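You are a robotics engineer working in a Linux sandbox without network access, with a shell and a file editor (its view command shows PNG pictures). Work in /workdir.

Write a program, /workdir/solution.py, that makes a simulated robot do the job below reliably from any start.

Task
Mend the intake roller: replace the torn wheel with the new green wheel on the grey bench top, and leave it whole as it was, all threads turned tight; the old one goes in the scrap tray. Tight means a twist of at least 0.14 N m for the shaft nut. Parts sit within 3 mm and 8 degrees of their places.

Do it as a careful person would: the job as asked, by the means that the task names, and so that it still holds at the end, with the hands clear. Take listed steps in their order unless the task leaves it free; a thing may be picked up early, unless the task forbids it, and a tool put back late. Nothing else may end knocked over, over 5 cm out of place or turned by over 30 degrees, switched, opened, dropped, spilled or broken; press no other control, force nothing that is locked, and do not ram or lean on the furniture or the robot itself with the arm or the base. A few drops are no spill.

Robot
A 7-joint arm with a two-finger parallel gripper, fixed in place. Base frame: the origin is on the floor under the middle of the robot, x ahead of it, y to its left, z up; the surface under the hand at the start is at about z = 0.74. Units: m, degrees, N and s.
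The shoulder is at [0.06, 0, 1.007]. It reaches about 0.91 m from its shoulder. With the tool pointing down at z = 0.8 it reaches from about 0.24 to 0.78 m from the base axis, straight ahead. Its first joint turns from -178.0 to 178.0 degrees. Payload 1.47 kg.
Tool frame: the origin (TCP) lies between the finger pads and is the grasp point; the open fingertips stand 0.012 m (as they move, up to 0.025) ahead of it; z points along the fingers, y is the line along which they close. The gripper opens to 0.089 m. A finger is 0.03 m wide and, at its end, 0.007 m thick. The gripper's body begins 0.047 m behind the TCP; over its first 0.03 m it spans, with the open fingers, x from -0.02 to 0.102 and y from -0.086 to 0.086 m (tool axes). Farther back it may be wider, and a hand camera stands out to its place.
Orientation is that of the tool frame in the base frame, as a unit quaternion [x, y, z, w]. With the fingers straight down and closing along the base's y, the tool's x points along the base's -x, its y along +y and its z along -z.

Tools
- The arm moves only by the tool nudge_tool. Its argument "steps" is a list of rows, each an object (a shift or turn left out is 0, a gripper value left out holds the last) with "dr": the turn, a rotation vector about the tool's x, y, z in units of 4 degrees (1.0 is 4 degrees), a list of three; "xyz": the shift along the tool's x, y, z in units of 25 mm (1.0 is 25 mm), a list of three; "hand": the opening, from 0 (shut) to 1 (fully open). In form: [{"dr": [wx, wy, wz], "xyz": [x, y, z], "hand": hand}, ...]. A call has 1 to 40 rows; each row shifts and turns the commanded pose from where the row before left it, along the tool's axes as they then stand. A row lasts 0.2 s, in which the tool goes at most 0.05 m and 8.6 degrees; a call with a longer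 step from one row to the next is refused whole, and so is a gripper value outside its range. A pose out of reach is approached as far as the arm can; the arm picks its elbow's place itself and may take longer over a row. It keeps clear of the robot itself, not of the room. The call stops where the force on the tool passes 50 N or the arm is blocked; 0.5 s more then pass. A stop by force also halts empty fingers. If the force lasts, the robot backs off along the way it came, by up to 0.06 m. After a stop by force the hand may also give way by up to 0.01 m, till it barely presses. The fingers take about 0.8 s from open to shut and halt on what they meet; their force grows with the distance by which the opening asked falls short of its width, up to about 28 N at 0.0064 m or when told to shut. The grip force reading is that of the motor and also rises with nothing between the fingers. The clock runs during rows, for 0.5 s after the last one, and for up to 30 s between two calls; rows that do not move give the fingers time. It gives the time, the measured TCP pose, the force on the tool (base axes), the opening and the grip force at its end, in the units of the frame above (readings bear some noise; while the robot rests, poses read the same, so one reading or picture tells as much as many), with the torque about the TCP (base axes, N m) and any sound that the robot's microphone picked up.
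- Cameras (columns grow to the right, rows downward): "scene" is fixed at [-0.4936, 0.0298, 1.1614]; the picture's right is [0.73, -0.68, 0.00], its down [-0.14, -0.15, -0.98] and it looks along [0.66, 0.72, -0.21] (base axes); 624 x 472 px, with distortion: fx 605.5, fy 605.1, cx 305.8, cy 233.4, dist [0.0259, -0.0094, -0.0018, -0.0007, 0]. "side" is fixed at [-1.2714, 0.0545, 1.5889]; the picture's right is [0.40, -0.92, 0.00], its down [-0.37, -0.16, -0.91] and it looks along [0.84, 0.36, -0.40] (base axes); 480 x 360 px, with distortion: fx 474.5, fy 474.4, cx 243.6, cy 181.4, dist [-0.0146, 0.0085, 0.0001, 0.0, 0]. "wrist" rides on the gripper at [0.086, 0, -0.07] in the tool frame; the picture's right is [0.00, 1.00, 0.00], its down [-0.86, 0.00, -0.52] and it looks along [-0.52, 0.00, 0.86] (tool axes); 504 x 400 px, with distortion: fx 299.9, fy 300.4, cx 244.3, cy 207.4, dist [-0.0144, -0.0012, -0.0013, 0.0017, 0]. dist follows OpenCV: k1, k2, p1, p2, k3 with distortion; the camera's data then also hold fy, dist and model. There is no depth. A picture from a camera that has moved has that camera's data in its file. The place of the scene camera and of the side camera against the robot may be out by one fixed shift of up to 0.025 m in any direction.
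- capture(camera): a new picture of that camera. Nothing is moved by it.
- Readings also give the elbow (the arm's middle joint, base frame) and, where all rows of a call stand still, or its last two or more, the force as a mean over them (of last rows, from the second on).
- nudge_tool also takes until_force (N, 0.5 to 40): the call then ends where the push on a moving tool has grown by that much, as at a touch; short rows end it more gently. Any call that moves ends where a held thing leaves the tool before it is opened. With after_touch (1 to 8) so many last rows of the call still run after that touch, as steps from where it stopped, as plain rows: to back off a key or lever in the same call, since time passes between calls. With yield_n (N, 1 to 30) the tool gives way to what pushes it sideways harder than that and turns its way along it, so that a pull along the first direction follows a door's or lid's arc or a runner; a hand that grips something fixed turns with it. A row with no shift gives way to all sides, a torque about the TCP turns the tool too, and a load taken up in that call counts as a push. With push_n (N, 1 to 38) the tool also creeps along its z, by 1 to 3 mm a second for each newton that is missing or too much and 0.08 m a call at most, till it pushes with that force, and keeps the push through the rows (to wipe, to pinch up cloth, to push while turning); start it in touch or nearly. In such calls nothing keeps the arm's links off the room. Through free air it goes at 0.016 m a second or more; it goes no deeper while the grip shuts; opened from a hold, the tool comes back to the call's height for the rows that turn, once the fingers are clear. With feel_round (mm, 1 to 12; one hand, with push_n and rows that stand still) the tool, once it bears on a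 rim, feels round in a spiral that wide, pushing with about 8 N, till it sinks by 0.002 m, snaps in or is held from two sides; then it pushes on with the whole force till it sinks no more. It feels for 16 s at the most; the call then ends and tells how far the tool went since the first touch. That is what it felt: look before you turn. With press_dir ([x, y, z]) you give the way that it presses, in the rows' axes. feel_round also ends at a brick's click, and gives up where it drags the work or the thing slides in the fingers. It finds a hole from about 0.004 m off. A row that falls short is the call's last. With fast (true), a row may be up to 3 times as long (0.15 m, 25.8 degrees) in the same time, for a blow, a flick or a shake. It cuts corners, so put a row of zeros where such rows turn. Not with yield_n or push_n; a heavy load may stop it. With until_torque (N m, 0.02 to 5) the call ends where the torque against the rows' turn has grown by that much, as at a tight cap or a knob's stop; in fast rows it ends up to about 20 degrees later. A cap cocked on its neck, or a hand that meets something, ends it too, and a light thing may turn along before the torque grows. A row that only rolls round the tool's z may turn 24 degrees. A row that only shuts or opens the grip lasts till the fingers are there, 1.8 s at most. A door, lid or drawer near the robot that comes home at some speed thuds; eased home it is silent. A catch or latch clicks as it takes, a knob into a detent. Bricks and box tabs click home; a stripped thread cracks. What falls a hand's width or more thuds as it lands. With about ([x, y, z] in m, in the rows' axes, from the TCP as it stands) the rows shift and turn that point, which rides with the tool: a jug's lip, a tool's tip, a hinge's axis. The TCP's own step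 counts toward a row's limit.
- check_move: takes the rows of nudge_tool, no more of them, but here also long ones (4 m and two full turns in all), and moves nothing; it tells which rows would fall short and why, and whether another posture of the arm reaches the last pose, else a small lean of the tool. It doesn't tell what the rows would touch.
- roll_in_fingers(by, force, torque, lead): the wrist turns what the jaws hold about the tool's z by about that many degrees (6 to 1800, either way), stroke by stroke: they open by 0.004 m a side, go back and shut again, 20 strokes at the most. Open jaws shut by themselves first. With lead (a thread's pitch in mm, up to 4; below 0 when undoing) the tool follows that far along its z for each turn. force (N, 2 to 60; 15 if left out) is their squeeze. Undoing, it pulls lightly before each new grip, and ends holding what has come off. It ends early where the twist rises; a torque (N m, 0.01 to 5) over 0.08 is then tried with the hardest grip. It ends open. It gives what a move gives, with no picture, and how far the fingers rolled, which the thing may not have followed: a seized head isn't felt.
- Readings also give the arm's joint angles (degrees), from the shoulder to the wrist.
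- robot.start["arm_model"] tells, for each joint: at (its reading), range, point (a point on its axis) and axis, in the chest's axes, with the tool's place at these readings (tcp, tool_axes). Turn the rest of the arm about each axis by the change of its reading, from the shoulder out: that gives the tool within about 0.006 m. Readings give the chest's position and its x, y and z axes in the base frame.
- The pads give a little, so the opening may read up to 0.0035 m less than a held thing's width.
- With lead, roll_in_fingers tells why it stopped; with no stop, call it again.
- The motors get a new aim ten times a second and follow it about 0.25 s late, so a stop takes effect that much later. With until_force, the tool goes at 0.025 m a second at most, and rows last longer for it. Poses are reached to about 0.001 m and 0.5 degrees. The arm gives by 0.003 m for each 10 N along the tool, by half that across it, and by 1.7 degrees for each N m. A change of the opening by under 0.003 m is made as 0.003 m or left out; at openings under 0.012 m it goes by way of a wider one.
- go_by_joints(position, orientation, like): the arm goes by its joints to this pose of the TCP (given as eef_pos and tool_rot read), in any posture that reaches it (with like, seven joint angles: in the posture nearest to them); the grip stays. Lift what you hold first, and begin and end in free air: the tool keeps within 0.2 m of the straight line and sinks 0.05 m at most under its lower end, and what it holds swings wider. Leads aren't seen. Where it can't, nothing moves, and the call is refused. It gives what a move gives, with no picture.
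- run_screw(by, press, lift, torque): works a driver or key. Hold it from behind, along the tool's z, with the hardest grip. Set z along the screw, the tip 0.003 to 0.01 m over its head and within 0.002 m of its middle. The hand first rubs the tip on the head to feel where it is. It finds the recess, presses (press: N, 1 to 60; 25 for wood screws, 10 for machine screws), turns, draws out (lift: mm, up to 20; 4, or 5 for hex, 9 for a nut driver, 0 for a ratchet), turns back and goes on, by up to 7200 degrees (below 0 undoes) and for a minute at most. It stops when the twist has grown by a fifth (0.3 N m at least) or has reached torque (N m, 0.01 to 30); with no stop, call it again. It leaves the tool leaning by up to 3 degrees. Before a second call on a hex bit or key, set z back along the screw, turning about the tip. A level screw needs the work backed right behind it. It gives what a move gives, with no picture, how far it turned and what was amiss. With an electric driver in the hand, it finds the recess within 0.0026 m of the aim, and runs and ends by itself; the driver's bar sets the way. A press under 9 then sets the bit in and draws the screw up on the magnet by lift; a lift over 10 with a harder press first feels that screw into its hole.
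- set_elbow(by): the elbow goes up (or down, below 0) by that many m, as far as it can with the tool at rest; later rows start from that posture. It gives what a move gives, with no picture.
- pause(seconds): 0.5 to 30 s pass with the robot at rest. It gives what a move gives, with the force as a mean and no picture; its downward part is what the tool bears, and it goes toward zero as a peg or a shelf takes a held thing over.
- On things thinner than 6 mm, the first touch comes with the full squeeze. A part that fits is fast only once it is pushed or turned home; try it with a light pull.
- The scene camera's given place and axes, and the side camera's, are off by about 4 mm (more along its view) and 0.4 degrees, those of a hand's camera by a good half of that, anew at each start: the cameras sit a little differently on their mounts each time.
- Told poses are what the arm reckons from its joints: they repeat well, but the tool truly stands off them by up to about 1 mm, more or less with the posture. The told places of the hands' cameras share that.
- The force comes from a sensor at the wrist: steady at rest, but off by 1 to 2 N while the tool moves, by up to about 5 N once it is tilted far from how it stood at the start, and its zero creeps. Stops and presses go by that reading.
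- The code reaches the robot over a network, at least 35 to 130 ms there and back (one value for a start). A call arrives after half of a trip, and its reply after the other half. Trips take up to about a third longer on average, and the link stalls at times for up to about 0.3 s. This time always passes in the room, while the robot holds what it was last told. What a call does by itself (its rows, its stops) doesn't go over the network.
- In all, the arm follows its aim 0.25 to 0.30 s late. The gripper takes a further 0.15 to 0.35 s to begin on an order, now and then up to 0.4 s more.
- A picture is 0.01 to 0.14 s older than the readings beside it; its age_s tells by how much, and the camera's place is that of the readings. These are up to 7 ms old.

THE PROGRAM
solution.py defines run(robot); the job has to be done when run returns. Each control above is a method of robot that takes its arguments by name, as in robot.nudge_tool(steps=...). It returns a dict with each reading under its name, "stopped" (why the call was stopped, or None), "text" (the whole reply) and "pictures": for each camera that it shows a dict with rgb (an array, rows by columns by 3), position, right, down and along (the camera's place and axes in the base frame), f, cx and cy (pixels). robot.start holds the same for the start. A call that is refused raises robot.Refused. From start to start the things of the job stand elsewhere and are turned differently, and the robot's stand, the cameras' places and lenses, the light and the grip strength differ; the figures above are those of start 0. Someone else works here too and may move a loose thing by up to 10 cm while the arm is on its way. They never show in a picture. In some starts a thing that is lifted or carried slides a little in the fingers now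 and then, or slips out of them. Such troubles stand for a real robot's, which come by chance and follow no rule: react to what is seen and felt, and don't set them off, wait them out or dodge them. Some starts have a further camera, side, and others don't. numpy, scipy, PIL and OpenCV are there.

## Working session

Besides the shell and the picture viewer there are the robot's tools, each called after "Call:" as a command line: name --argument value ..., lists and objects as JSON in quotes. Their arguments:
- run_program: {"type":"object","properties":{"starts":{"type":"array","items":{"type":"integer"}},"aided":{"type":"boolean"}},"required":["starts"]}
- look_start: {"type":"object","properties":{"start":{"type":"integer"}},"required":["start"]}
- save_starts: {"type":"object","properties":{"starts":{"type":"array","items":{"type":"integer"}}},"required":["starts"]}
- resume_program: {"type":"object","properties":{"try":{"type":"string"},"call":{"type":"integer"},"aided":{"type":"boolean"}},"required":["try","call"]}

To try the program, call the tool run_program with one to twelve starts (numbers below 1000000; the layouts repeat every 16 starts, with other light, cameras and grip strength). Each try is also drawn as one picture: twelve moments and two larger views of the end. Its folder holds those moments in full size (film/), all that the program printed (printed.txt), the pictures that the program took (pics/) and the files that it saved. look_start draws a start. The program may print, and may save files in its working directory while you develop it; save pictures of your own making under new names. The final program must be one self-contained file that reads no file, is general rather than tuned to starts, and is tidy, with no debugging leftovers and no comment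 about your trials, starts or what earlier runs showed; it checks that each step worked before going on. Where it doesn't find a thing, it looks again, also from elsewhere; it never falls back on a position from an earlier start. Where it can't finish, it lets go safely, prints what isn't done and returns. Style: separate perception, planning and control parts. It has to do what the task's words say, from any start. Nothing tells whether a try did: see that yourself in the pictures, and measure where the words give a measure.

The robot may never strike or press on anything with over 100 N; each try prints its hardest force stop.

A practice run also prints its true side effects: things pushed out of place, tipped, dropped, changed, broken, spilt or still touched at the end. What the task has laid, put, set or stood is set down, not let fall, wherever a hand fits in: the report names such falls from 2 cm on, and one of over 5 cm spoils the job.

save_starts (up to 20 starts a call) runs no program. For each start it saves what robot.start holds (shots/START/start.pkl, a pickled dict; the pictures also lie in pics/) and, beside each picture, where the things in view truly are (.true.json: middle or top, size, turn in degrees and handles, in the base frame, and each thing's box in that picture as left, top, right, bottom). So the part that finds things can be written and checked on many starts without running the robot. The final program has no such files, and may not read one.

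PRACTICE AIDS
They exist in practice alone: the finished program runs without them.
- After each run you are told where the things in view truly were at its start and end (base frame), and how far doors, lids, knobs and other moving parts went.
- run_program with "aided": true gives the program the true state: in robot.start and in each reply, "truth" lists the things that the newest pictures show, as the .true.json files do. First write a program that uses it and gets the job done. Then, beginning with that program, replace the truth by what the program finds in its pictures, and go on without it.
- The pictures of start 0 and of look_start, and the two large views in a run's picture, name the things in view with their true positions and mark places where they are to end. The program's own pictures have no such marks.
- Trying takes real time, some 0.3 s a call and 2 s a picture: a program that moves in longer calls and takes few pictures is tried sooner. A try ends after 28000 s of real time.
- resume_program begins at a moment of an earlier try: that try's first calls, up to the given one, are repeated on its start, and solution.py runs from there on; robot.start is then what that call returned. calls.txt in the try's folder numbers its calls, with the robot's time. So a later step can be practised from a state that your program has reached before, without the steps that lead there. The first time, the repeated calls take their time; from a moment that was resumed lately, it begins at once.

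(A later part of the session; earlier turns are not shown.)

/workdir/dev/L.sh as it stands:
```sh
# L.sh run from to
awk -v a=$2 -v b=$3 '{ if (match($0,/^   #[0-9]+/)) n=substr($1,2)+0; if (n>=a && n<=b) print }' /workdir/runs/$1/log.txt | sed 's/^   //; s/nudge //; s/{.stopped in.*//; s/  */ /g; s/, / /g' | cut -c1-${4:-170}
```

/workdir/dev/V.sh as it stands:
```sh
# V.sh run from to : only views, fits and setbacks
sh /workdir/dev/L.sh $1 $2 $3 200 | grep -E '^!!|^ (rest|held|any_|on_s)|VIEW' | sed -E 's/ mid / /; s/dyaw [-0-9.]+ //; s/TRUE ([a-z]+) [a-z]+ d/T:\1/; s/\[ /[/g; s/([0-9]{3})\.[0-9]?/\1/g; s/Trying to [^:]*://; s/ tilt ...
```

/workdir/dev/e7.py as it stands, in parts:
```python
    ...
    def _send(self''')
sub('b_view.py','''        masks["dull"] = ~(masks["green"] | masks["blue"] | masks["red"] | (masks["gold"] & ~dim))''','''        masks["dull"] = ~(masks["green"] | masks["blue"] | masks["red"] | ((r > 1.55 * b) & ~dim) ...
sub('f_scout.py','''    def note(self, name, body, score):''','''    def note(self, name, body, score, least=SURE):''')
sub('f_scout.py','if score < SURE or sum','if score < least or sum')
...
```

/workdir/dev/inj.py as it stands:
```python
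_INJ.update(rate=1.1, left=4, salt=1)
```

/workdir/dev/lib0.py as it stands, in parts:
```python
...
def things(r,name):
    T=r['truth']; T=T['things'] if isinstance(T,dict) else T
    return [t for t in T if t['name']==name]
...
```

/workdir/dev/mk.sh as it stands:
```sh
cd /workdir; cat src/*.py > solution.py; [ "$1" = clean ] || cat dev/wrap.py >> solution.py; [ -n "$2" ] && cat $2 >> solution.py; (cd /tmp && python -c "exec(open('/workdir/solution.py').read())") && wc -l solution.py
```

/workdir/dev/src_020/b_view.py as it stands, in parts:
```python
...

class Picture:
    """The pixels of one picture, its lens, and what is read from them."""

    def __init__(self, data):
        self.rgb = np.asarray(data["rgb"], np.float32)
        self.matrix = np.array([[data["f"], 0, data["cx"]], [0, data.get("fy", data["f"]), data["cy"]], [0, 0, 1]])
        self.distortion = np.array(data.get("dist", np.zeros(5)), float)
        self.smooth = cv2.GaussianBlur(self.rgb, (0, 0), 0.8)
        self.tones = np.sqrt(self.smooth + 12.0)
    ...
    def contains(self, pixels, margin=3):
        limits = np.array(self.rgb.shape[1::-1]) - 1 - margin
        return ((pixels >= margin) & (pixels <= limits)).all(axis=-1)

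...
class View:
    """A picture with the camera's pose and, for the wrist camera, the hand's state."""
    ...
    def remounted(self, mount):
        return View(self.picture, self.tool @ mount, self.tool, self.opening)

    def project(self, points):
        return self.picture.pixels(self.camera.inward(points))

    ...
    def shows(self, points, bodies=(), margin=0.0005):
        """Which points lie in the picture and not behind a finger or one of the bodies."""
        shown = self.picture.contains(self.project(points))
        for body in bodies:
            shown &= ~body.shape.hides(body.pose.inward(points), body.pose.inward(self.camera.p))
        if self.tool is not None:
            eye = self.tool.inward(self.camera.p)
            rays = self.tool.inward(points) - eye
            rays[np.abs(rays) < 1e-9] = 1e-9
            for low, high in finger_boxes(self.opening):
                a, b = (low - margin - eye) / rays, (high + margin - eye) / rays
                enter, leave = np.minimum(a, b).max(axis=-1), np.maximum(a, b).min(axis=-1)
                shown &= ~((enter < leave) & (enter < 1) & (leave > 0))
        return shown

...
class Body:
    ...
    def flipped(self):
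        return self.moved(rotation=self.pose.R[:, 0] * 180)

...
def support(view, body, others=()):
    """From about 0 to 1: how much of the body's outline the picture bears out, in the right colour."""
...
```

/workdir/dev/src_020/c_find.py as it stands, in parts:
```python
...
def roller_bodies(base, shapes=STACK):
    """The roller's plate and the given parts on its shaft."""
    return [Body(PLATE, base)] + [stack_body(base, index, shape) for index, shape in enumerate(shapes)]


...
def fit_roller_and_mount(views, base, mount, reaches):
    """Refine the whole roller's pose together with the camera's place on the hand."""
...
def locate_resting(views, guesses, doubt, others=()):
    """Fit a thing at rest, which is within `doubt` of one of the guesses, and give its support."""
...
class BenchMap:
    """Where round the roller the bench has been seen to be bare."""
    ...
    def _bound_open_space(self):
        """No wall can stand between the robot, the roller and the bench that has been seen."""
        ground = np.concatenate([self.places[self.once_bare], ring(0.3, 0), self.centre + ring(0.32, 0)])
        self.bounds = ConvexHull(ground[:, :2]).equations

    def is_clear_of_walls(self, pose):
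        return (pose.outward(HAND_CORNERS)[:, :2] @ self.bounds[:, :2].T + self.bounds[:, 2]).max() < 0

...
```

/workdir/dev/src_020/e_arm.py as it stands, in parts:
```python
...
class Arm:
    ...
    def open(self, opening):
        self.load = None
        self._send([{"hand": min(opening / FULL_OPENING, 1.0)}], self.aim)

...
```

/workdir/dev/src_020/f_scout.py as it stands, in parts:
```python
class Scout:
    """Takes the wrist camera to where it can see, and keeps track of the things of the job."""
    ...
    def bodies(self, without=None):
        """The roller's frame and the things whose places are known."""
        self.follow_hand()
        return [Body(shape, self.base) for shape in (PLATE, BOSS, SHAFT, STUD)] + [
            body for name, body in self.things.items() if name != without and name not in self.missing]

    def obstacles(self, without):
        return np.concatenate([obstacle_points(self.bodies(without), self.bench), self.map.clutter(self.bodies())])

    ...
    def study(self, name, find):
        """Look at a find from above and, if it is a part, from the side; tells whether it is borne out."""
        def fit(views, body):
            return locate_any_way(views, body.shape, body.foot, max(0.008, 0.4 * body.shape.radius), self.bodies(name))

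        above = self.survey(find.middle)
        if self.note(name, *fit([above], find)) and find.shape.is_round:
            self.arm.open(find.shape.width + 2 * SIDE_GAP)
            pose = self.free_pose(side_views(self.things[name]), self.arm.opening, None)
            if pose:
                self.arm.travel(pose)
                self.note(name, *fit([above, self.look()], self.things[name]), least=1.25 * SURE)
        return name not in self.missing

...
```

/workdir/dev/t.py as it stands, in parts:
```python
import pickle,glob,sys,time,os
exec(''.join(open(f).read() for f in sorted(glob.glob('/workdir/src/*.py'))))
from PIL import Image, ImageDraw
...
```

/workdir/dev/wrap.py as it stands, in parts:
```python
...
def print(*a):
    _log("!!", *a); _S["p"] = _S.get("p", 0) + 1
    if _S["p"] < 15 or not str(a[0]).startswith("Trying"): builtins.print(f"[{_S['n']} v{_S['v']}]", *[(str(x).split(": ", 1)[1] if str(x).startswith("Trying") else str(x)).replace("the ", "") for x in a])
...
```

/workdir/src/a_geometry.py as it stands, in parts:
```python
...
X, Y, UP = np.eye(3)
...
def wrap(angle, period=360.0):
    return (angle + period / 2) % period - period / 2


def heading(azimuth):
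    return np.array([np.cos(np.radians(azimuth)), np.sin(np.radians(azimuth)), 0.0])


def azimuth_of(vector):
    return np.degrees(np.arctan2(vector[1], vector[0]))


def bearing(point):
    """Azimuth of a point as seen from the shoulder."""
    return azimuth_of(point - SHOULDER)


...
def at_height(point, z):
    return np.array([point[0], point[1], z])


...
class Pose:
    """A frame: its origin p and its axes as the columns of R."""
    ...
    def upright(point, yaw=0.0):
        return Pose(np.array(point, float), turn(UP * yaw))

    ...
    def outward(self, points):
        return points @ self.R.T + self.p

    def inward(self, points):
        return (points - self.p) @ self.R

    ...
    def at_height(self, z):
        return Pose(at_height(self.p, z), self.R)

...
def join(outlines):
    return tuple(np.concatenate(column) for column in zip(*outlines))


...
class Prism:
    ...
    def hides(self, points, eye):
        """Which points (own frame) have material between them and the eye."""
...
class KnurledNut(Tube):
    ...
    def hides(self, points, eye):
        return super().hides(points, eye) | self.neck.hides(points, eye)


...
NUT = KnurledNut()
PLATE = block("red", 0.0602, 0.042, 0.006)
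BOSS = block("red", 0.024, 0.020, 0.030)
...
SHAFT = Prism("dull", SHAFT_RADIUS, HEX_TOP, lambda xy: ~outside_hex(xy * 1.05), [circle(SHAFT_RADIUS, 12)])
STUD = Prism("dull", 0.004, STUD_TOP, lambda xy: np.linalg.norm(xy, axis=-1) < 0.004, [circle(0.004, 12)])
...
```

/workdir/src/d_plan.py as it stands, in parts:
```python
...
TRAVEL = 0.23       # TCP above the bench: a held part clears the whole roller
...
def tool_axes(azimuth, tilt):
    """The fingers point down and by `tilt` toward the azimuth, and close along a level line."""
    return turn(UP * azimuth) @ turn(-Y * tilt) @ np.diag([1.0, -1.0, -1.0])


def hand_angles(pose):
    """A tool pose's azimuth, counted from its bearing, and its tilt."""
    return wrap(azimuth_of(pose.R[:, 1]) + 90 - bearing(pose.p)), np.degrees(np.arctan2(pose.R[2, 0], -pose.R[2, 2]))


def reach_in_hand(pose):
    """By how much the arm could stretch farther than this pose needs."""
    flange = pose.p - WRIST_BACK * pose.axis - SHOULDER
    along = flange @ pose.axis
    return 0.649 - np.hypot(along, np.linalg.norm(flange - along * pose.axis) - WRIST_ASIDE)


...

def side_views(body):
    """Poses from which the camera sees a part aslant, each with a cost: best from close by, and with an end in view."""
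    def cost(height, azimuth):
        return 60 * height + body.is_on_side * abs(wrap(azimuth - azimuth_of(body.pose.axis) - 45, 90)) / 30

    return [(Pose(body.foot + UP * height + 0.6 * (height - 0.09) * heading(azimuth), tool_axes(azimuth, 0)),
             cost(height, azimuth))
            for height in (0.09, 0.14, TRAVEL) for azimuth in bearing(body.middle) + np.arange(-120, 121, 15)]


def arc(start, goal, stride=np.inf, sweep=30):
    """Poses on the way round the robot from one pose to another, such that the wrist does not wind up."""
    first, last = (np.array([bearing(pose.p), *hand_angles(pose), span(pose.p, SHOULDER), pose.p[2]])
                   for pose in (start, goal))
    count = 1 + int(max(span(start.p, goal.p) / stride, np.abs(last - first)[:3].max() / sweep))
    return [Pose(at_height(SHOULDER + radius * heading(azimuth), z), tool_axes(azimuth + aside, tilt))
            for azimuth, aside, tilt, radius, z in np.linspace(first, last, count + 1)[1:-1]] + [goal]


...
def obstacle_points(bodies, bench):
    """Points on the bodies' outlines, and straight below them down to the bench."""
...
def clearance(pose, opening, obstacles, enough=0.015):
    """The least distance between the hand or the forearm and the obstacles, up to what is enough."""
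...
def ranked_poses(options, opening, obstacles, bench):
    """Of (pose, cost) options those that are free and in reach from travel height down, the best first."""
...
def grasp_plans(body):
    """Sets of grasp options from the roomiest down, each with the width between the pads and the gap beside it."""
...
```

Call:
run_program --starts '[67,82,88,64,69,77,71,74]' --aided true

```text
start 67: the program ran to its end; ended at 929 s after 527 calls; force stops 0; side effects: none; picture: runs/025_start67/film.png
truly, at the start (base frame, m): roller pulley middle [0.168, 0.615, 0.778], turned 0.0 degrees; green wheel middle [0.168, 0.615, 0.797], turned 0.0 degrees; hex spacer middle [0.167, 0.615, 0.818], turned 0.0 degrees; green wheel middle [0.236, 0.709, 0.751], turned -99.0 degrees; hex spacer middle [0.167, 0.615, 0.86], turned 0.0 degrees; green wheel middle [0.167, 0.615, 0.88], turned 0.0 degrees; shaft collar middle [0.167, 0.615, 0.897], turned 0.0 degrees; shaft nut middle [0.167, 0.615, 0.912], turned 0.0 degrees; torn wheel middle [0.167, 0.615, 0.839], turned 0.0 degrees; scrap tray top [0.36, 0.54, 0.744], turned -23.0 degrees
truly, at the end (base frame, m): roller pulley middle [0.167, 0.615, 0.778], turned 0.0 degrees; green wheel middle [0.167, 0.615, 0.797], turned 0.0 degrees; hex spacer middle [0.167, 0.615, 0.818], turned 0.0 degrees; green wheel middle [0.167, 0.615, 0.839], turned 180.0 degrees; hex spacer middle [0.167, 0.615, 0.859], turned -1.0 degrees; green wheel middle [0.168, 0.615, 0.88], turned 179.0 degrees; shaft collar middle [0.167, 0.615, 0.897], turned 1.0 degrees; shaft nut middle [0.167, 0.615, 0.912], turned -108.0 degrees; torn wheel middle [0.36, 0.539, 0.755], turned -15.0 degrees; scrap tray top [0.361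, 0.54, 0.744], turned -23.0 degrees; scrap tray middle [0.361, 0.54, 0.76], turned -23.0 degrees; intake roller leaflet middle [0.291, 0.898, 0.873], turned -14.0 degrees; guard nut middle [-0.121, 0.59, 0.758], turned 0.0 degrees; guard nut middle [-0.171, 0.59, 0.758], turned 0.0 degrees; fuse guard middle [-0.196, 0.666, 0.763], turned 0.0 degrees; guard board middle [-0.197, 0.63, 0.751], turned 0.0 degrees
[98 v10] INJECT nut [144.4 487.7 825.3]
[101 v10] part has left fingers.
[286 v34] INJECT top wheel [164.1 606.7 970.3]
[289 v34] part has left fingers.
[334 v42] INJECT top wheel [ -3.7 486.5 826.5]
[337 v42] part has left fingers.
[372 v47] INJECT top wheel [151.9 410.9 901.6]
[375 v47] part has left fingers.
[527 v61] The roller is mended.

start 82: the program ran to its end; ended at 1859 s after 1017 calls; force stops 0; side effects: none; picture: runs/025_start82/film.png
truly, at the start (base frame, m): roller pulley middle [0.565, 0.183, 0.778], turned -90.0 degrees; green wheel middle [0.565, 0.183, 0.797], turned -90.0 degrees; hex spacer middle [0.565, 0.183, 0.818], turned -90.0 degrees; green wheel middle [0.471, 0.166, 0.751], turned 107.0 degrees; hex spacer middle [0.565, 0.183, 0.86], turned -90.0 degrees; green wheel middle [0.565, 0.183, 0.88], turned -90.0 degrees; shaft collar middle [0.565, 0.183, 0.897], turned -90.0 degrees; shaft nut middle [0.565, 0.183, 0.912], turned -90.0 degrees; torn wheel middle [0.565, 0.183, 0.839], turned -90.0 degrees; scrap tray top [0.499, -0.091, 0.744], turned -8.0 degrees; scrap tray middle [0.499, -0.091, 0.76], turned -8.0 degrees
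truly, at the end (base frame, m): roller pulley middle [0.565, 0.183, 0.778], turned -90.0 degrees; green wheel middle [0.565, 0.183, 0.797], turned -90.0 degrees; hex spacer middle [0.565, 0.183, 0.818], turned -90.0 degrees; green wheel middle [0.565, 0.183, 0.839], turned 90.0 degrees; hex spacer middle [0.565, 0.183, 0.86], turned -90.0 degrees; green wheel middle [0.565, 0.183, 0.88], turned -88.0 degrees; shaft collar middle [0.565, 0.183, 0.897], turned -149.0 degrees; shaft nut middle [0.549, 0.13, 0.755], turned 58.0 degrees; torn wheel middle [0.498, -0.091, 0.755], turned 20.0 degrees
[16 v5] its pictures do not agree.
[120 v16] INJECT nut [453.6 174.2 863.6]
[123 v16] part has left fingers.
[177 v24] INJECT collar [576.7  39.1 820.9]
[180 v24] part has left fingers.
[233 v32] part has left fingers.
[262 v36] INJECT middle wheel [551.3  92.1 924.9]
[265 v36] part has left fingers.
[321 v45] fingers did not close on new wheel.
[463 v62] INJECT nut [475.  150.1 923.1]
[466 v62] part has left fingers.
[517 v70] nut needs a new grip.
[551 v75] nut needs a new grip.
[585 v81] part has left fingers.
[1016 v180] Not done: screw nut on tight, and all that follows it.

start 88: the program ran to its end; ended at 1144 s after 658 calls; force stops 0; side effects: none; picture: runs/025_start88/film.png
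truly, at the start (base frame, m): roller pulley middle [0.483, 0.458, 0.778], turned -45.0 degrees; green wheel middle [0.483, 0.458, 0.797], turned -45.0 degrees; hex spacer middle [0.483, 0.458, 0.818], turned -45.0 degrees; green wheel middle [0.53, 0.541, 0.751], turned -51.0 degrees; hex spacer middle [0.483, 0.458, 0.86], turned -45.0 degrees; green wheel middle [0.483, 0.458, 0.88], turned -45.0 degrees; shaft collar middle [0.483, 0.458, 0.897], turned -45.0 degrees; shaft nut middle [0.483, 0.458, 0.912], turned -45.0 degrees; torn wheel middle [0.483, 0.458, 0.839], turned -45.0 degrees; scrap tray top [0.605, 0.304, 0.744], turned 76.0 degrees
truly, at the end (base frame, m): roller pulley middle [0.483, 0.458, 0.778], turned -45.0 degrees; green wheel middle [0.483, 0.458, 0.797], turned -45.0 degrees; hex spacer middle [0.483, 0.458, 0.818], turned -45.0 degrees; green wheel middle [0.483, 0.458, 0.839], turned -45.0 degrees; hex spacer middle [0.483, 0.458, 0.86], turned -45.0 degrees; green wheel middle [0.483, 0.458, 0.88], turned -45.0 degrees; shaft collar middle [0.483, 0.458, 0.897], turned -45.0 degrees; shaft nut middle [0.483, 0.458, 0.912], turned -82.0 degrees; torn wheel middle [0.608, 0.305, 0.755], turned 84.0 degrees; scrap tray top [0.607, 0.304, 0.744], turned 76.0 degrees; scrap tray middle [0.607, 0.304, 0.76], turned 76.0 degrees; intake roller leaflet middle [0.649, 0.67, 0.873], turned -51.0 degrees; guard nut middle [0.261, 0.645, 0.758], turned -45.0 degrees; guard nut middle [0.225, 0.68, 0.758], turned -45.0 degrees; fuse guard middle [0.261, 0.751, 0.763], turned -45.0 degrees; guard board middle [0.236, 0.726, 0.751], turned -45.0 degrees
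[102 v11] INJECT nut [403.8 373.  865.2]
[105 v11] part has left fingers.
[207 v24] INJECT middle wheel [551.  368.1 879.4]
[210 v24] part has left fingers.
[267 v33] INJECT middle wheel [278.7 386.5 839.1]
[270 v33] part has left fingers.
[306 v38] INJECT middle wheel [339.7 500.3 824.3]
[309 v38] part has left fingers.
[386 v50] new wheel needs a new grip.
[524 v67] nut needs a new grip.
[566 v74] nut needs a new grip.
[658 v80] The roller is mended.

start 64: the program ran to its end; ended at 918 s after 535 calls; force stops 0; side effects: none; picture: runs/025_start64/film.png
truly, at the start (base frame, m): roller pulley middle [0.018, 0.665, 0.778], turned 0.0 degrees; green wheel middle [0.018, 0.665, 0.797], turned 0.0 degrees; hex spacer middle [0.018, 0.665, 0.818], turned 0.0 degrees; green wheel middle [0.164, 0.619, 0.751], turned 108.0 degrees; hex spacer middle [0.018, 0.665, 0.86], turned 0.0 degrees; green wheel middle [0.018, 0.665, 0.88], turned 0.0 degrees; shaft collar middle [0.018, 0.665, 0.897], turned 0.0 degrees; shaft nut middle [0.018, 0.665, 0.912], turned 0.0 degrees; torn wheel middle [0.018, 0.665, 0.839], turned 0.0 degrees; scrap tray top [0.353, 0.672, 0.744], turned -6.0 degrees
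truly, at the end (base frame, m): roller pulley middle [0.018, 0.665, 0.778], turned 0.0 degrees; green wheel middle [0.018, 0.665, 0.797], turned -1.0 degrees; hex spacer middle [0.018, 0.665, 0.818], turned -1.0 degrees; green wheel middle [0.018, 0.665, 0.839], turned 119.0 degrees; hex spacer middle [0.018, 0.665, 0.86], turned 0.0 degrees; green wheel middle [-0.012, 0.753, 0.751], turned -78.0 degrees; shaft collar middle [-0.052, 0.53, 0.746], turned 8.0 degrees; shaft nut middle [0.123, 0.511, 0.747], turned -46.0 degrees; torn wheel middle [0.354, 0.673, 0.755], turned -14.0 degrees; scrap tray top [0.353, 0.672, 0.744], turned -6.0 degrees; intake roller leaflet middle [-0.092, 0.891, 0.873], turned 5.0 degrees; guard nut middle [-0.271, 0.64, 0.758], turned 0.0 degrees; guard nut middle [-0.321, 0.64, 0.758], turned 0.0 degrees; fuse guard middle [-0.346, 0.716, 0.763], turned 0.0 degrees; guard board middle [-0.346, 0.68, 0.751], turned 0.0 degrees; scrap tray middle [0.353, 0.672, 0.76], turned -6.0 degrees
[275 v34] INJECT top wheel [ 18.6 657.1 954.5]
[278 v34] part has left fingers.
[307 v38] INJECT top wheel [  3.6 624.8 969.4]
[310 v38] part has left fingers.
[324 v41] hand cannot get at top wheel.
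[334 v43] hand cannot get at top wheel.
[344 v45] hand cannot get at top wheel.
[354 v47] hand cannot get at top wheel.
[364 v49] hand cannot get at top wheel.
[374 v51] hand cannot get at top wheel.
[384 v53] hand cannot get at top wheel.
[394 v55] hand cannot get at top wheel.
[404 v57] hand cannot get at top wheel.
[414 v59] hand cannot get at top wheel.
[534 v83] Not done: put on top wheel, and all that follows it.

start 69: the program ran to its end; ended at 749 s after 425 calls; force stops 0; side effects: none; picture: runs/025_start69/film.png
truly, at the start (base frame, m): roller pulley middle [0.483, 0.458, 0.778], turned -45.0 degrees; green wheel middle [0.483, 0.458, 0.797], turned -45.0 degrees; hex spacer middle [0.483, 0.458, 0.818], turned -45.0 degrees; green wheel middle [0.382, 0.503, 0.751], turned -24.0 degrees; hex spacer middle [0.483, 0.458, 0.86], turned -45.0 degrees; green wheel middle [0.483, 0.458, 0.88], turned -45.0 degrees; shaft collar middle [0.483, 0.458, 0.897], turned -45.0 degrees; shaft nut middle [0.483, 0.458, 0.912], turned -45.0 degrees; torn wheel middle [0.483, 0.458, 0.839], turned -45.0 degrees; scrap tray top [0.635, 0.227, 0.744], turned 4.0 degrees
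truly, at the end (base frame, m): roller pulley middle [0.483, 0.458, 0.778], turned -45.0 degrees; green wheel middle [0.483, 0.458, 0.797], turned -45.0 degrees; hex spacer middle [0.483, 0.458, 0.818], turned -44.0 degrees; green wheel middle [0.117, 0.138, 0.071], turned 69.0 degrees; hex spacer middle [0.254, 0.507, 0.75], turned -20.0 degrees; green wheel middle [0.331, 0.45, 0.751], turned -119.0 degrees; shaft collar middle [0.307, 0.415, 0.746], turned -36.0 degrees; shaft nut middle [0.484, 0.298, 0.747], turned -93.0 degrees; torn wheel middle [0.635, 0.228, 0.755], turned -86.0 degrees
[148 v17] INJECT top wheel [475.7 450.7 923.8]
[151 v17] part has left fingers.
[170 v19] INJECT top wheel [453.1 359.6 891. ]
[173 v19] part has left fingers.
[202 v23] INJECT upper spacer [224.6 499.4 824.9]
[205 v23] part has left fingers.
[267 v32] INJECT new wheel [478.3 449.1 954.4]
[270 v32] part has left fingers.
[310 v43] new wheel is not in sight.
[348 v54] new wheel is not in sight.
[386 v65] new wheel is not in sight.
[424 v76] new wheel is not in sight.
[424 v76] Not done: put on new wheel, and all that follows it.

start 77: the program ran to its end; ended at 855 s after 487 calls; force stops 0; side effects: none; picture: runs/025_start77/film.png
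truly, at the start (base frame, m): roller pulley middle [0.387, -0.553, 0.778], turned -135.0 degrees; green wheel middle [0.387, -0.553, 0.797], turned -135.0 degrees; hex spacer middle [0.387, -0.553, 0.818], turned -135.0 degrees; green wheel middle [0.395, -0.707, 0.751], turned 88.0 degrees; hex spacer middle [0.387, -0.553, 0.86], turned -135.0 degrees; green wheel middle [0.387, -0.553, 0.88], turned -135.0 degrees; shaft collar middle [0.387, -0.553, 0.897], turned -135.0 degrees; shaft nut middle [0.387, -0.553, 0.912], turned -135.0 degrees; torn wheel middle [0.387, -0.553, 0.839], turned -135.0 degrees
truly, at the end (base frame, m): roller pulley middle [0.387, -0.553, 0.778], turned -135.0 degrees; green wheel middle [0.387, -0.553, 0.797], turned -135.0 degrees; hex spacer middle [0.387, -0.553, 0.818], turned -135.0 degrees; green wheel middle [0.387, -0.553, 0.839], turned 105.0 degrees; hex spacer middle [0.387, -0.554, 0.859], turned -134.0 degrees; green wheel middle [0.387, -0.553, 0.88], turned -135.0 degrees; shaft collar middle [0.387, -0.553, 0.897], turned -134.0 degrees; shaft nut middle [0.387, -0.553, 0.912], turned -41.0 degrees; torn wheel middle [0.147, -0.718, 0.755], turned 167.0 degrees; intake roller leaflet middle [0.558, -0.833, 0.873], turned -139.0 degrees; guard nut middle [0.574, -0.331, 0.758], turned -135.0 degrees; scrap tray middle [0.147, -0.719, 0.76], turned -117.0 degrees; guard nut middle [0.609, -0.296, 0.758], turned -135.0 degrees; fuse guard middle [0.681, -0.332, 0.763], turned -135.0 degrees; guard board middle [0.655, -0.307, 0.751], turned -135.0 degrees; white standoff middle [0.644, -0.261, 0.768], turned -135.0 degrees
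[148 v16] INJECT top wheel [ 382.7 -544.2  945.1]
[151 v16] part has left fingers.
[173 v19] INJECT top wheel [ 400.5 -381.2  800.9]
[176 v19] part has left fingers.
[254 v30] INJECT new wheel [ 325.  -453.   854.3]
[257 v30] part has left fingers.
[284 v34] INJECT new wheel [ 320.7 -440.7  824.6]
[287 v34] part has left fingers.
[487 v54] The roller is mended.

start 71: the program ran to its end; ended at 1137 s after 640 calls; force stops 0; side effects: none; picture: runs/025_start71/film.png
truly, at the start (base frame, m): roller pulley middle [0.665, 0.183, 0.778], turned -90.0 degrees; green wheel middle [0.665, 0.183, 0.797], turned -90.0 degrees; hex spacer middle [0.665, 0.183, 0.818], turned -90.0 degrees; green wheel middle [0.767, 0.14, 0.751], turned 34.0 degrees; hex spacer middle [0.665, 0.183, 0.86], turned -90.0 degrees; green wheel middle [0.665, 0.183, 0.88], turned -90.0 degrees; shaft collar middle [0.665, 0.183, 0.897], turned -90.0 degrees; shaft nut middle [0.665, 0.183, 0.912], turned -90.0 degrees; torn wheel middle [0.665, 0.183, 0.839], turned -90.0 degrees; scrap tray top [0.65, -0.129, 0.744], turned -57.0 degrees
truly, at the end (base frame, m): roller pulley middle [0.665, 0.183, 0.778], turned -90.0 degrees; green wheel middle [0.665, 0.183, 0.797], turned -90.0 degrees; hex spacer middle [0.665, 0.183, 0.818], turned -90.0 degrees; green wheel middle [0.665, 0.183, 0.839], turned -90.0 degrees; hex spacer middle [0.665, 0.183, 0.859], turned -90.0 degrees; green wheel middle [0.665, 0.183, 0.88], turned -90.0 degrees; shaft collar middle [0.665, 0.183, 0.897], turned -91.0 degrees; shaft nut middle [0.665, 0.183, 0.912], turned 76.0 degrees; torn wheel middle [0.651, -0.129, 0.755], turned 74.0 degrees; scrap tray top [0.65,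 -0.129, 0.744], turned -57.0 degrees; intake roller leaflet middle [0.962, 0.233, 0.873], turned -94.0 degrees; guard nut middle [0.64, 0.472, 0.758], turned -90.0 degrees; scrap tray middle [0.65, -0.129, 0.76], turned -57.0 degrees; guard nut middle [0.64, 0.522, 0.758], turned -90.0 degrees; fuse guard middle [0.716, 0.547, 0.763], turned -90.0 degrees; guard board middle [0.68, 0.547, 0.751], turned -90.0 degrees
[151 v18] INJECT top wheel [526.4 331.6 811. ]
[154 v18] part has left fingers.
[221 v28] part has left fingers.
[275 v36] INJECT new wheel [540.8 144.7 825.5]
[278 v36] part has left fingers.
[322 v43] new wheel needs a new grip.
[339 v45] INJECT new wheel [526.4  44.5 969.5]
[342 v45] part has left fingers.
[382 v52] new wheel needs a new grip.
[400 v54] INJECT new wheel [551.6  95.  971. ]
[403 v54] part has left fingers.
[530 v71] part has left fingers.
[640 v79] The roller is mended.

start 74: the program ran to its end; ended at 889 s after 503 calls; force stops 0; side effects: none; picture: runs/025_start74/film.png
truly, at the start (base frame, m): roller pulley middle [0.599, -0.341, 0.778], turned -135.0 degrees; green wheel middle [0.599, -0.341, 0.797], turned -135.0 degrees; hex spacer middle [0.599, -0.341, 0.818], turned -135.0 degrees; green wheel middle [0.529, -0.479, 0.751], turned -18.0 degrees; hex spacer middle [0.599, -0.341, 0.86], turned -135.0 degrees; green wheel middle [0.599, -0.341, 0.88], turned -135.0 degrees; shaft collar middle [0.599, -0.341, 0.897], turned -135.0 degrees; shaft nut middle [0.599, -0.341, 0.912], turned -135.0 degrees; torn wheel middle [0.599, -0.341, 0.839], turned -135.0 degrees
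truly, at the end (base frame, m): roller pulley middle [0.599, -0.341, 0.778], turned -135.0 degrees; green wheel middle [0.599, -0.341, 0.797], turned -135.0 degrees; hex spacer middle [0.599, -0.341, 0.818], turned -135.0 degrees; green wheel middle [0.599, -0.341, 0.839], turned 45.0 degrees; hex spacer middle [0.599, -0.341, 0.86], turned 46.0 degrees; green wheel middle [0.599, -0.342, 0.88], turned -135.0 degrees; shaft collar middle [0.599, -0.341, 0.897], turned -135.0 degrees; shaft nut middle [0.599, -0.341, 0.912], turned -49.0 degrees; torn wheel middle [0.425, -0.556, 0.755], turned -62.0 degrees; scrap tray top [0.425, -0.557, 0.744], turned -143.0 degrees; intake roller leaflet middle [0.728, -0.629, 0.873], turned -136.0 degrees; scrap tray middle [0.425, -0.557, 0.76], turned -143.0 degrees; guard nut middle [0.786, -0.119, 0.758], turned -135.0 degrees; guard nut middle [0.821, -0.084, 0.758], turned -135.0 degrees; fuse guard middle [0.893, -0.12, 0.763], turned -135.0 degrees; guard board middle [0.867, -0.095, 0.751], turned -135.0 degrees
[154 v18] INJECT top wheel [ 625.  -138.4  780.5]
[157 v18] arm stopped in row: injected drop.
[160 v18] INJECT top wheel [ 624.7 -138.5  946.6]
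[163 v18] part has left fingers.
[192 v22] INJECT upper spacer [ 543.  -202.5  873. ]
[195 v22] part has left fingers.
[225 v26] INJECT middle wheel [ 492.6 -479.5  870. ]
[228 v26] part has left fingers.
[273 v34] middle wheel needs a new grip.
[503 v57] The roller is mended.
```

```bash
cd /workdir && sh dev/L.sh 025_start82 578 585 130 | sed 's/F \[.*op/op/'; sh dev/V.sh 025_start82 586 660 | cut -c1-200; grep '^!!' runs/025_start82/log.txt | sed 's/.*: //' | tail -22 | uniq -c; sh dev/V.sh 025_start64 310 326 | cut -c1-260
```

```text
#579 t1013.1 n13 f5 [443.5 289.2 766.9] [-0.4 60. ] op 43.5 0.0 
#580 t1014.6 n1 [443.4 289.1 766.9] [-0.4 60. ] op 27.9 28.0 
#581 t1016.4 n6 [442.8 288.5 816.6] [-0.2 59.9] op 27.9 27.4 
> start_nut
> regrip nut
#582 t1018.4 n6 [442.7 287.9 968.1] [-0.2 59.8] op 27.9 28.7 
#583 t1020.5 n10 [480. 95.5 968.4] [-0.5 38.5] op 15.6 0.1 row 8: the held thing left the tool {'heard'
!! Trying to screw the nut on tight: the part has left the fingers.
> back_off
 VIEW v82| rest TORN_WHEEL [495 -91.1 753] y-102 t180 s0.45 T:torn [-2.9 -0.1 -1.1] t180| any_ NUT [547 130 756] y-157 t22 s0.51 T:shaft [-1.7 0.2 1.6] t180
v83| any_ NUT [546 129 752 ] y-0 t0 s0.50 T:shaft [-2.7 -0.1 -3. ] t180
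v84| any_ NUT [546 129 752 ] y0 t0 s0.25 T:shaft [-2.7 -0.1 -3. ] t180
v85| rest TORN_WHEEL [495 -90.2 753] y-159 t180 s0.49 T:torn [-2.6 0.8 -1.2] t180| any_ NUT [545 129 755] y35 t18 s0.58 T:shaft [-3.6 -0.2 0.9] t180
v86| any_ NUT [546 129 752 ] y0 t0 s0.49 T:shaft [-2.6 -0.2 -3. ] t180
v87| any_ NUT [546 129 752 ] y-0 t0 s0.25 T:shaft [-2.6 -0.2 -3. ] t180
v88| any_ NUT [544 131 756] y-39 t22 s0.52 T:shaft [-5. 1.1 1.6] t180
v89| any_ NUT [546 129 752 ] y0 t0 s0.50 T:shaft [-2.5 -0.3 -3. ] t180
v90| any_ NUT [546 129 752 ] y-0 t0 s0.25 T:shaft [-2.5 -0.3 -3. ] t180
v91| any_ NUT [546 129 752 ] y0 t0 s0.54 T:shaft [-2.1 -0.2 -3. ] t180
v92| any_ NUT [546 129 752 ] y-0 t0 s0.49 T:shaft [-2.7 -0.7 -3. ] t180
v93| any_ NUT [546 129 752 ] y0 t0 s0.24 T:shaft [-2.6 -0.8 -3. ] t180
v94| any_ NUT [545 127 756] y62 t19 s0.60 T:shaft [-3.1 -2.1 1.1] t180
v95| any_ NUT [546 129 752 ] y-0 t0 s0.47 T:shaft [-2.7 -0.6 -3. ] t180
v96| any_ NUT [546 129 752 ] y-0 t0 s0.23 T:shaft [-2.9 -0.5 -3. ] t180
v97| any_ NUT [546 131 752 ] y0 t0 s0.53 T:shaft [-2.2 1.2 -3. ] t180
v98| any_ NUT [546 129 752 ] y-0 t0 s0.48 T:shaft [-2.7 -0.8 -3. ] t180|
      1 its pictures do not agree.
      1 !! INJECT nut [453.6 174.2 863.6]
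      1 the part has left the fingers.
      1 !! INJECT collar [576.7  39.1 820.9]
      2 the part has left the fingers.
      1 !! INJECT middle wheel [551.3  92.1 924.9]
      1 the part has left the fingers.
      1 the fingers did not close on the new wheel.
      1 !! INJECT nut [475.  150.1 923.1]
      1 the part has left the fingers.
      2 the nut needs a new grip.
      1 the part has left the fingers.
      4 the nut is not in sight.
      1 screw the nut on tight, and all that follows it.
 VIEW v39| on_s WHEEL [19.3 666 880] y-1 t0 s0.00 T:hex [1.3 1.2 20.1] t0
v40| any_ WHEEL [-11.7 754 750] y-18 t180 s0.54 T:green [0.3 1.3 -0.8] t180
v41| any_ WHEEL [-12.5 753 750] y-18 t180 s0.51 T:green [-0.5 0.9 -0.9] t180|!!  the hand cannot get at the top wheel.|
```

```bash
cd /workdir && OMP_NUM_THREADS=1 python - <<'E'
import pickle,glob
exec(''.join(open(f).read() for f in sorted(glob.glob('src/*.py'))))
def load(run,n):
    d=pickle.load(open(f'runs/{run}/v{n}.pkl','rb')); s=d['state']
    T=Pose(np.array(s['eef_pos']),Rotation.from_quat(s['tool_rot']).as_matrix())
    return d,View(Picture(d['pictures']['wrist']),T@Pose(*d['mount']),T,s['opening'])
out=[];V=[]
for n in (83,84):
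    d,v=load('025_start82',n); V.append(v); t=[t for t in d['truth'] if t['name']=='shaft nut'][0]
    u=v.project(np.array(t['centre'])).astype(int); im=np.pad(d['pictures']['wrist']['rgb'],((50,50),(50,50),(0,0)))[u[1]:u[1]+100,u[0]:u[0]+100]
    out.append(cv2.resize(im,None,fx=3,fy=3,interpolation=cv2.INTER_CUBIC))
print(t['centre'],t.get('tilt'),d['base'][0])
base=Pose(*d['base']); others=[Body(s,base) for s in (PLATE,BOSS,SHAFT,STUD)]+[Body(globals()[a],Pose(b,c)) for k,(a,b,c) in d['things'].items() if k!='nut']
for dz in (0,0.001,0.002,0.003):
    b=Body(NUT,Pose.upright([0.546,0.129,base.p[2]+0.006+dz])).flipped()
    r,s=locate_resting(V,[b],0.008,others); print(dz,np.round(r.middle*1000,1),[round(support(v,r,others),2) for v in V])
cv2.imwrite('dev/z.png',np.hstack(out)[...,::-1])
E
```

```text
[0.549, 0.13, 0.755] 180 [0.56356483 0.18199226 0.73847792]
0 [547.3 129.8 752. ] [0.41, 0.0]
0.001 [547.1 129.8 753. ] [0.41, 0.0]
0.002 [547.  129.8 754. ] [0.42, 0.0]
0.003 [546.7 129.8 755. ] [0.41, 0.0]
```

View /workdir/dev/z.png

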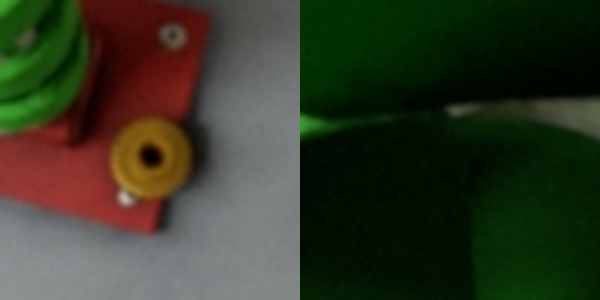

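```bash
cd /workdir && cat > dev/h.py <<'E'
import pickle,glob
exec(''.join(open(f).read() for f in sorted(glob.glob('/workdir/src/*.py'))))
def load(run,n):
    d=pickle.load(open(f'/workdir/runs/{run}/v{n}.pkl','rb')); s=d['state']
    T=Pose(np.array(s['eef_pos']),Rotation.from_quat(s['tool_rot']).as_matrix())
    return d,View(Picture(d['pictures']['wrist']),T@Pose(*d['mount']),T,s['opening'])
def scout(d):
    s=Scout.__new__(Scout); s.base=Pose(*d['base']); s.mount=Pose(*d['mount']); s.held=None; s.missing=set(d['missing'])
    s.things={k:Body(globals()[a],Pose(b,c)) for k,(a,b,c) in d['things'].items()}
    m=s.map=BenchMap(s.base.p); m.bare,m.taken,m.fixtures,m.once_bare=[np.unpackbits(x)[:len(m.places)]>0 for x in d['map']]; m._bound_open_space()
    return s
def sub(f,a,b,n=1):
    s=open('/workdir/src/'+f).read(); assert s.count(a)==n,(f,a,s.count(a)); open('/workdir/src/'+f,'w').write(s.replace(a,b))
E
OMP_NUM_THREADS=1 python - <<'E'
exec(open('dev/h.py').read())
sub('b_view.py','''        shown = self.picture.contains(self.project(points))
        for body in bodies:
            shown &= ~body.shape.hides(body.pose.inward(points), body.pose.inward(self.camera.p))
''','''        shown = self.picture.contains(self.project(points)) & in_sight(points, self.camera.p, bodies)
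''')
sub('b_view.py','''class Picture:''','''def in_sight(points, eye, bodies):
    """Which points have none of the bodies between them and the eye."""
    seen = np.ones(points.shape[:-1], bool)
    for body in bodies:
        seen &= ~body.shape.hides(body.pose.inward(points), body.pose.inward(eye))
    return seen


class Picture:''')
s=open('src/d_plan.py').read(); a=s.index('def side_views'); b=s.index('def arc(')
open('src/d_plan.py','w').write(s[:a]+'''def side_views(body, mount, others):
    """Poses for seeing a part aslant, each with a cost: best from close by, with an end in view and nothing between."""
    outline = body.pose.outward(body.shape.points[::11])
    options = []
    for height, azimuth in itertools.product((0.09, 0.14, TRAVEL), bearing(body.middle) + np.arange(-120, 121, 15)):
        pose = Pose(body.foot + UP * height + 0.6 * (height - 0.09) * heading(azimuth), tool_axes(azimuth, 0))
        askew = body.is_on_side * abs(wrap(azimuth - azimuth_of(body.pose.axis) - 45, 90))
        hidden = 1 - in_sight(outline, (pose @ mount).p, others).mean()
        options.append((pose, 60 * height + askew / 30 + 20 * hidden))
    return options


'''+s[b:])
sub('f_scout.py','''side_views(self.things[name]), self.arm.opening''','''side_views(self.things[name], self.mount, self.bodies(name)), self.arm.opening''')
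exec(open('dev/h.py').read())
d,v=load('025_start82',84); s=scout(d)
P=ranked_poses(side_views(s.things['nut'],s.mount,s.bodies('nut')),0.043,s.obstacles(None),s.bench)[0]; print('side',P.p.round(3),np.round(hand_angles(P)))
d,v=load('025_start64',42); s=scout(d); s.missing.clear(); b=s.things['top wheel']; ob=s.obstacles('top wheel'); known=obstacle_points(s.bodies('top wheel'),s.bench)
for options,w,gap in grasp_plans(b):
    R=[(min(reach_in_hand(p),clearance(p,w+2*gap,known)),*np.round(hand_angles(p)),reach_in_hand(p),reach_in_hand(p.at_height(s.bench+TRAVEL)),clearance(p,w+2*gap,known),clearance(p,w+2*gap,ob),s.map.is_clear_of_walls(p)) for p,c in options if reach_in_hand(p)>0]
    R=[r for r in R if r[0]>0.002]; R.sort(key=lambda r:-r[4]); print(len(R)); print(np.round(R[:3],3)[:,1:].tolist() if R else '')
L=[load('025_start82',n) for n in range(1,11)]
for rng,k in ((range(1,5),5),(range(6,10),None)):
    d=load('025_start82',11)[0]; mount=Pose(*(L[k][0] if k else d)['mount']); V=[L[i][1] for i in rng]
    base,m=fit_roller_and_mount(V,Pose(*d['base']),mount,(2,1.5)); B=roller_bodies(base)
    print((mount.p*1000).round(1),(m.p*1000).round(1),(base.p*1000).round(1),[[round(support(v.remounted(m),x,B),2) for v in V] for x in (B[0],B[-1])])
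print((Pose(*L[0][0]['mount']).p*1000).round(1))
E
```

```text
side [0.568 0.109 0.884] [-57.   0.]
0

0

[ 86.7   3.6 -72.9] [ 86.2   4.6 -73.5] [563.2 181.5 738.4] [[0.06, 0.05, 0.05, 0.03], [0.09, 0.02, 0.08, 0.05]]
[ 84.    0.5 -74.1] [ 84.    0.5 -74.1] [563.6 182.  738.4] [[0.58, 0.72, 0.46, 0.51], [0.34, 0.6, 0.58, 0.6]]
[ 86.8   0.3 -68.9]
```

```bash
cd /workdir && echo '_INJ.update(rate=0.8, left=3, salt=2)' > dev/inj.py && sh dev/mk.sh dev dev/inj.py && awk 'length>120 {print FILENAME": "FNR": "length}' src/*.py
```

```text
2070 solution.py
```

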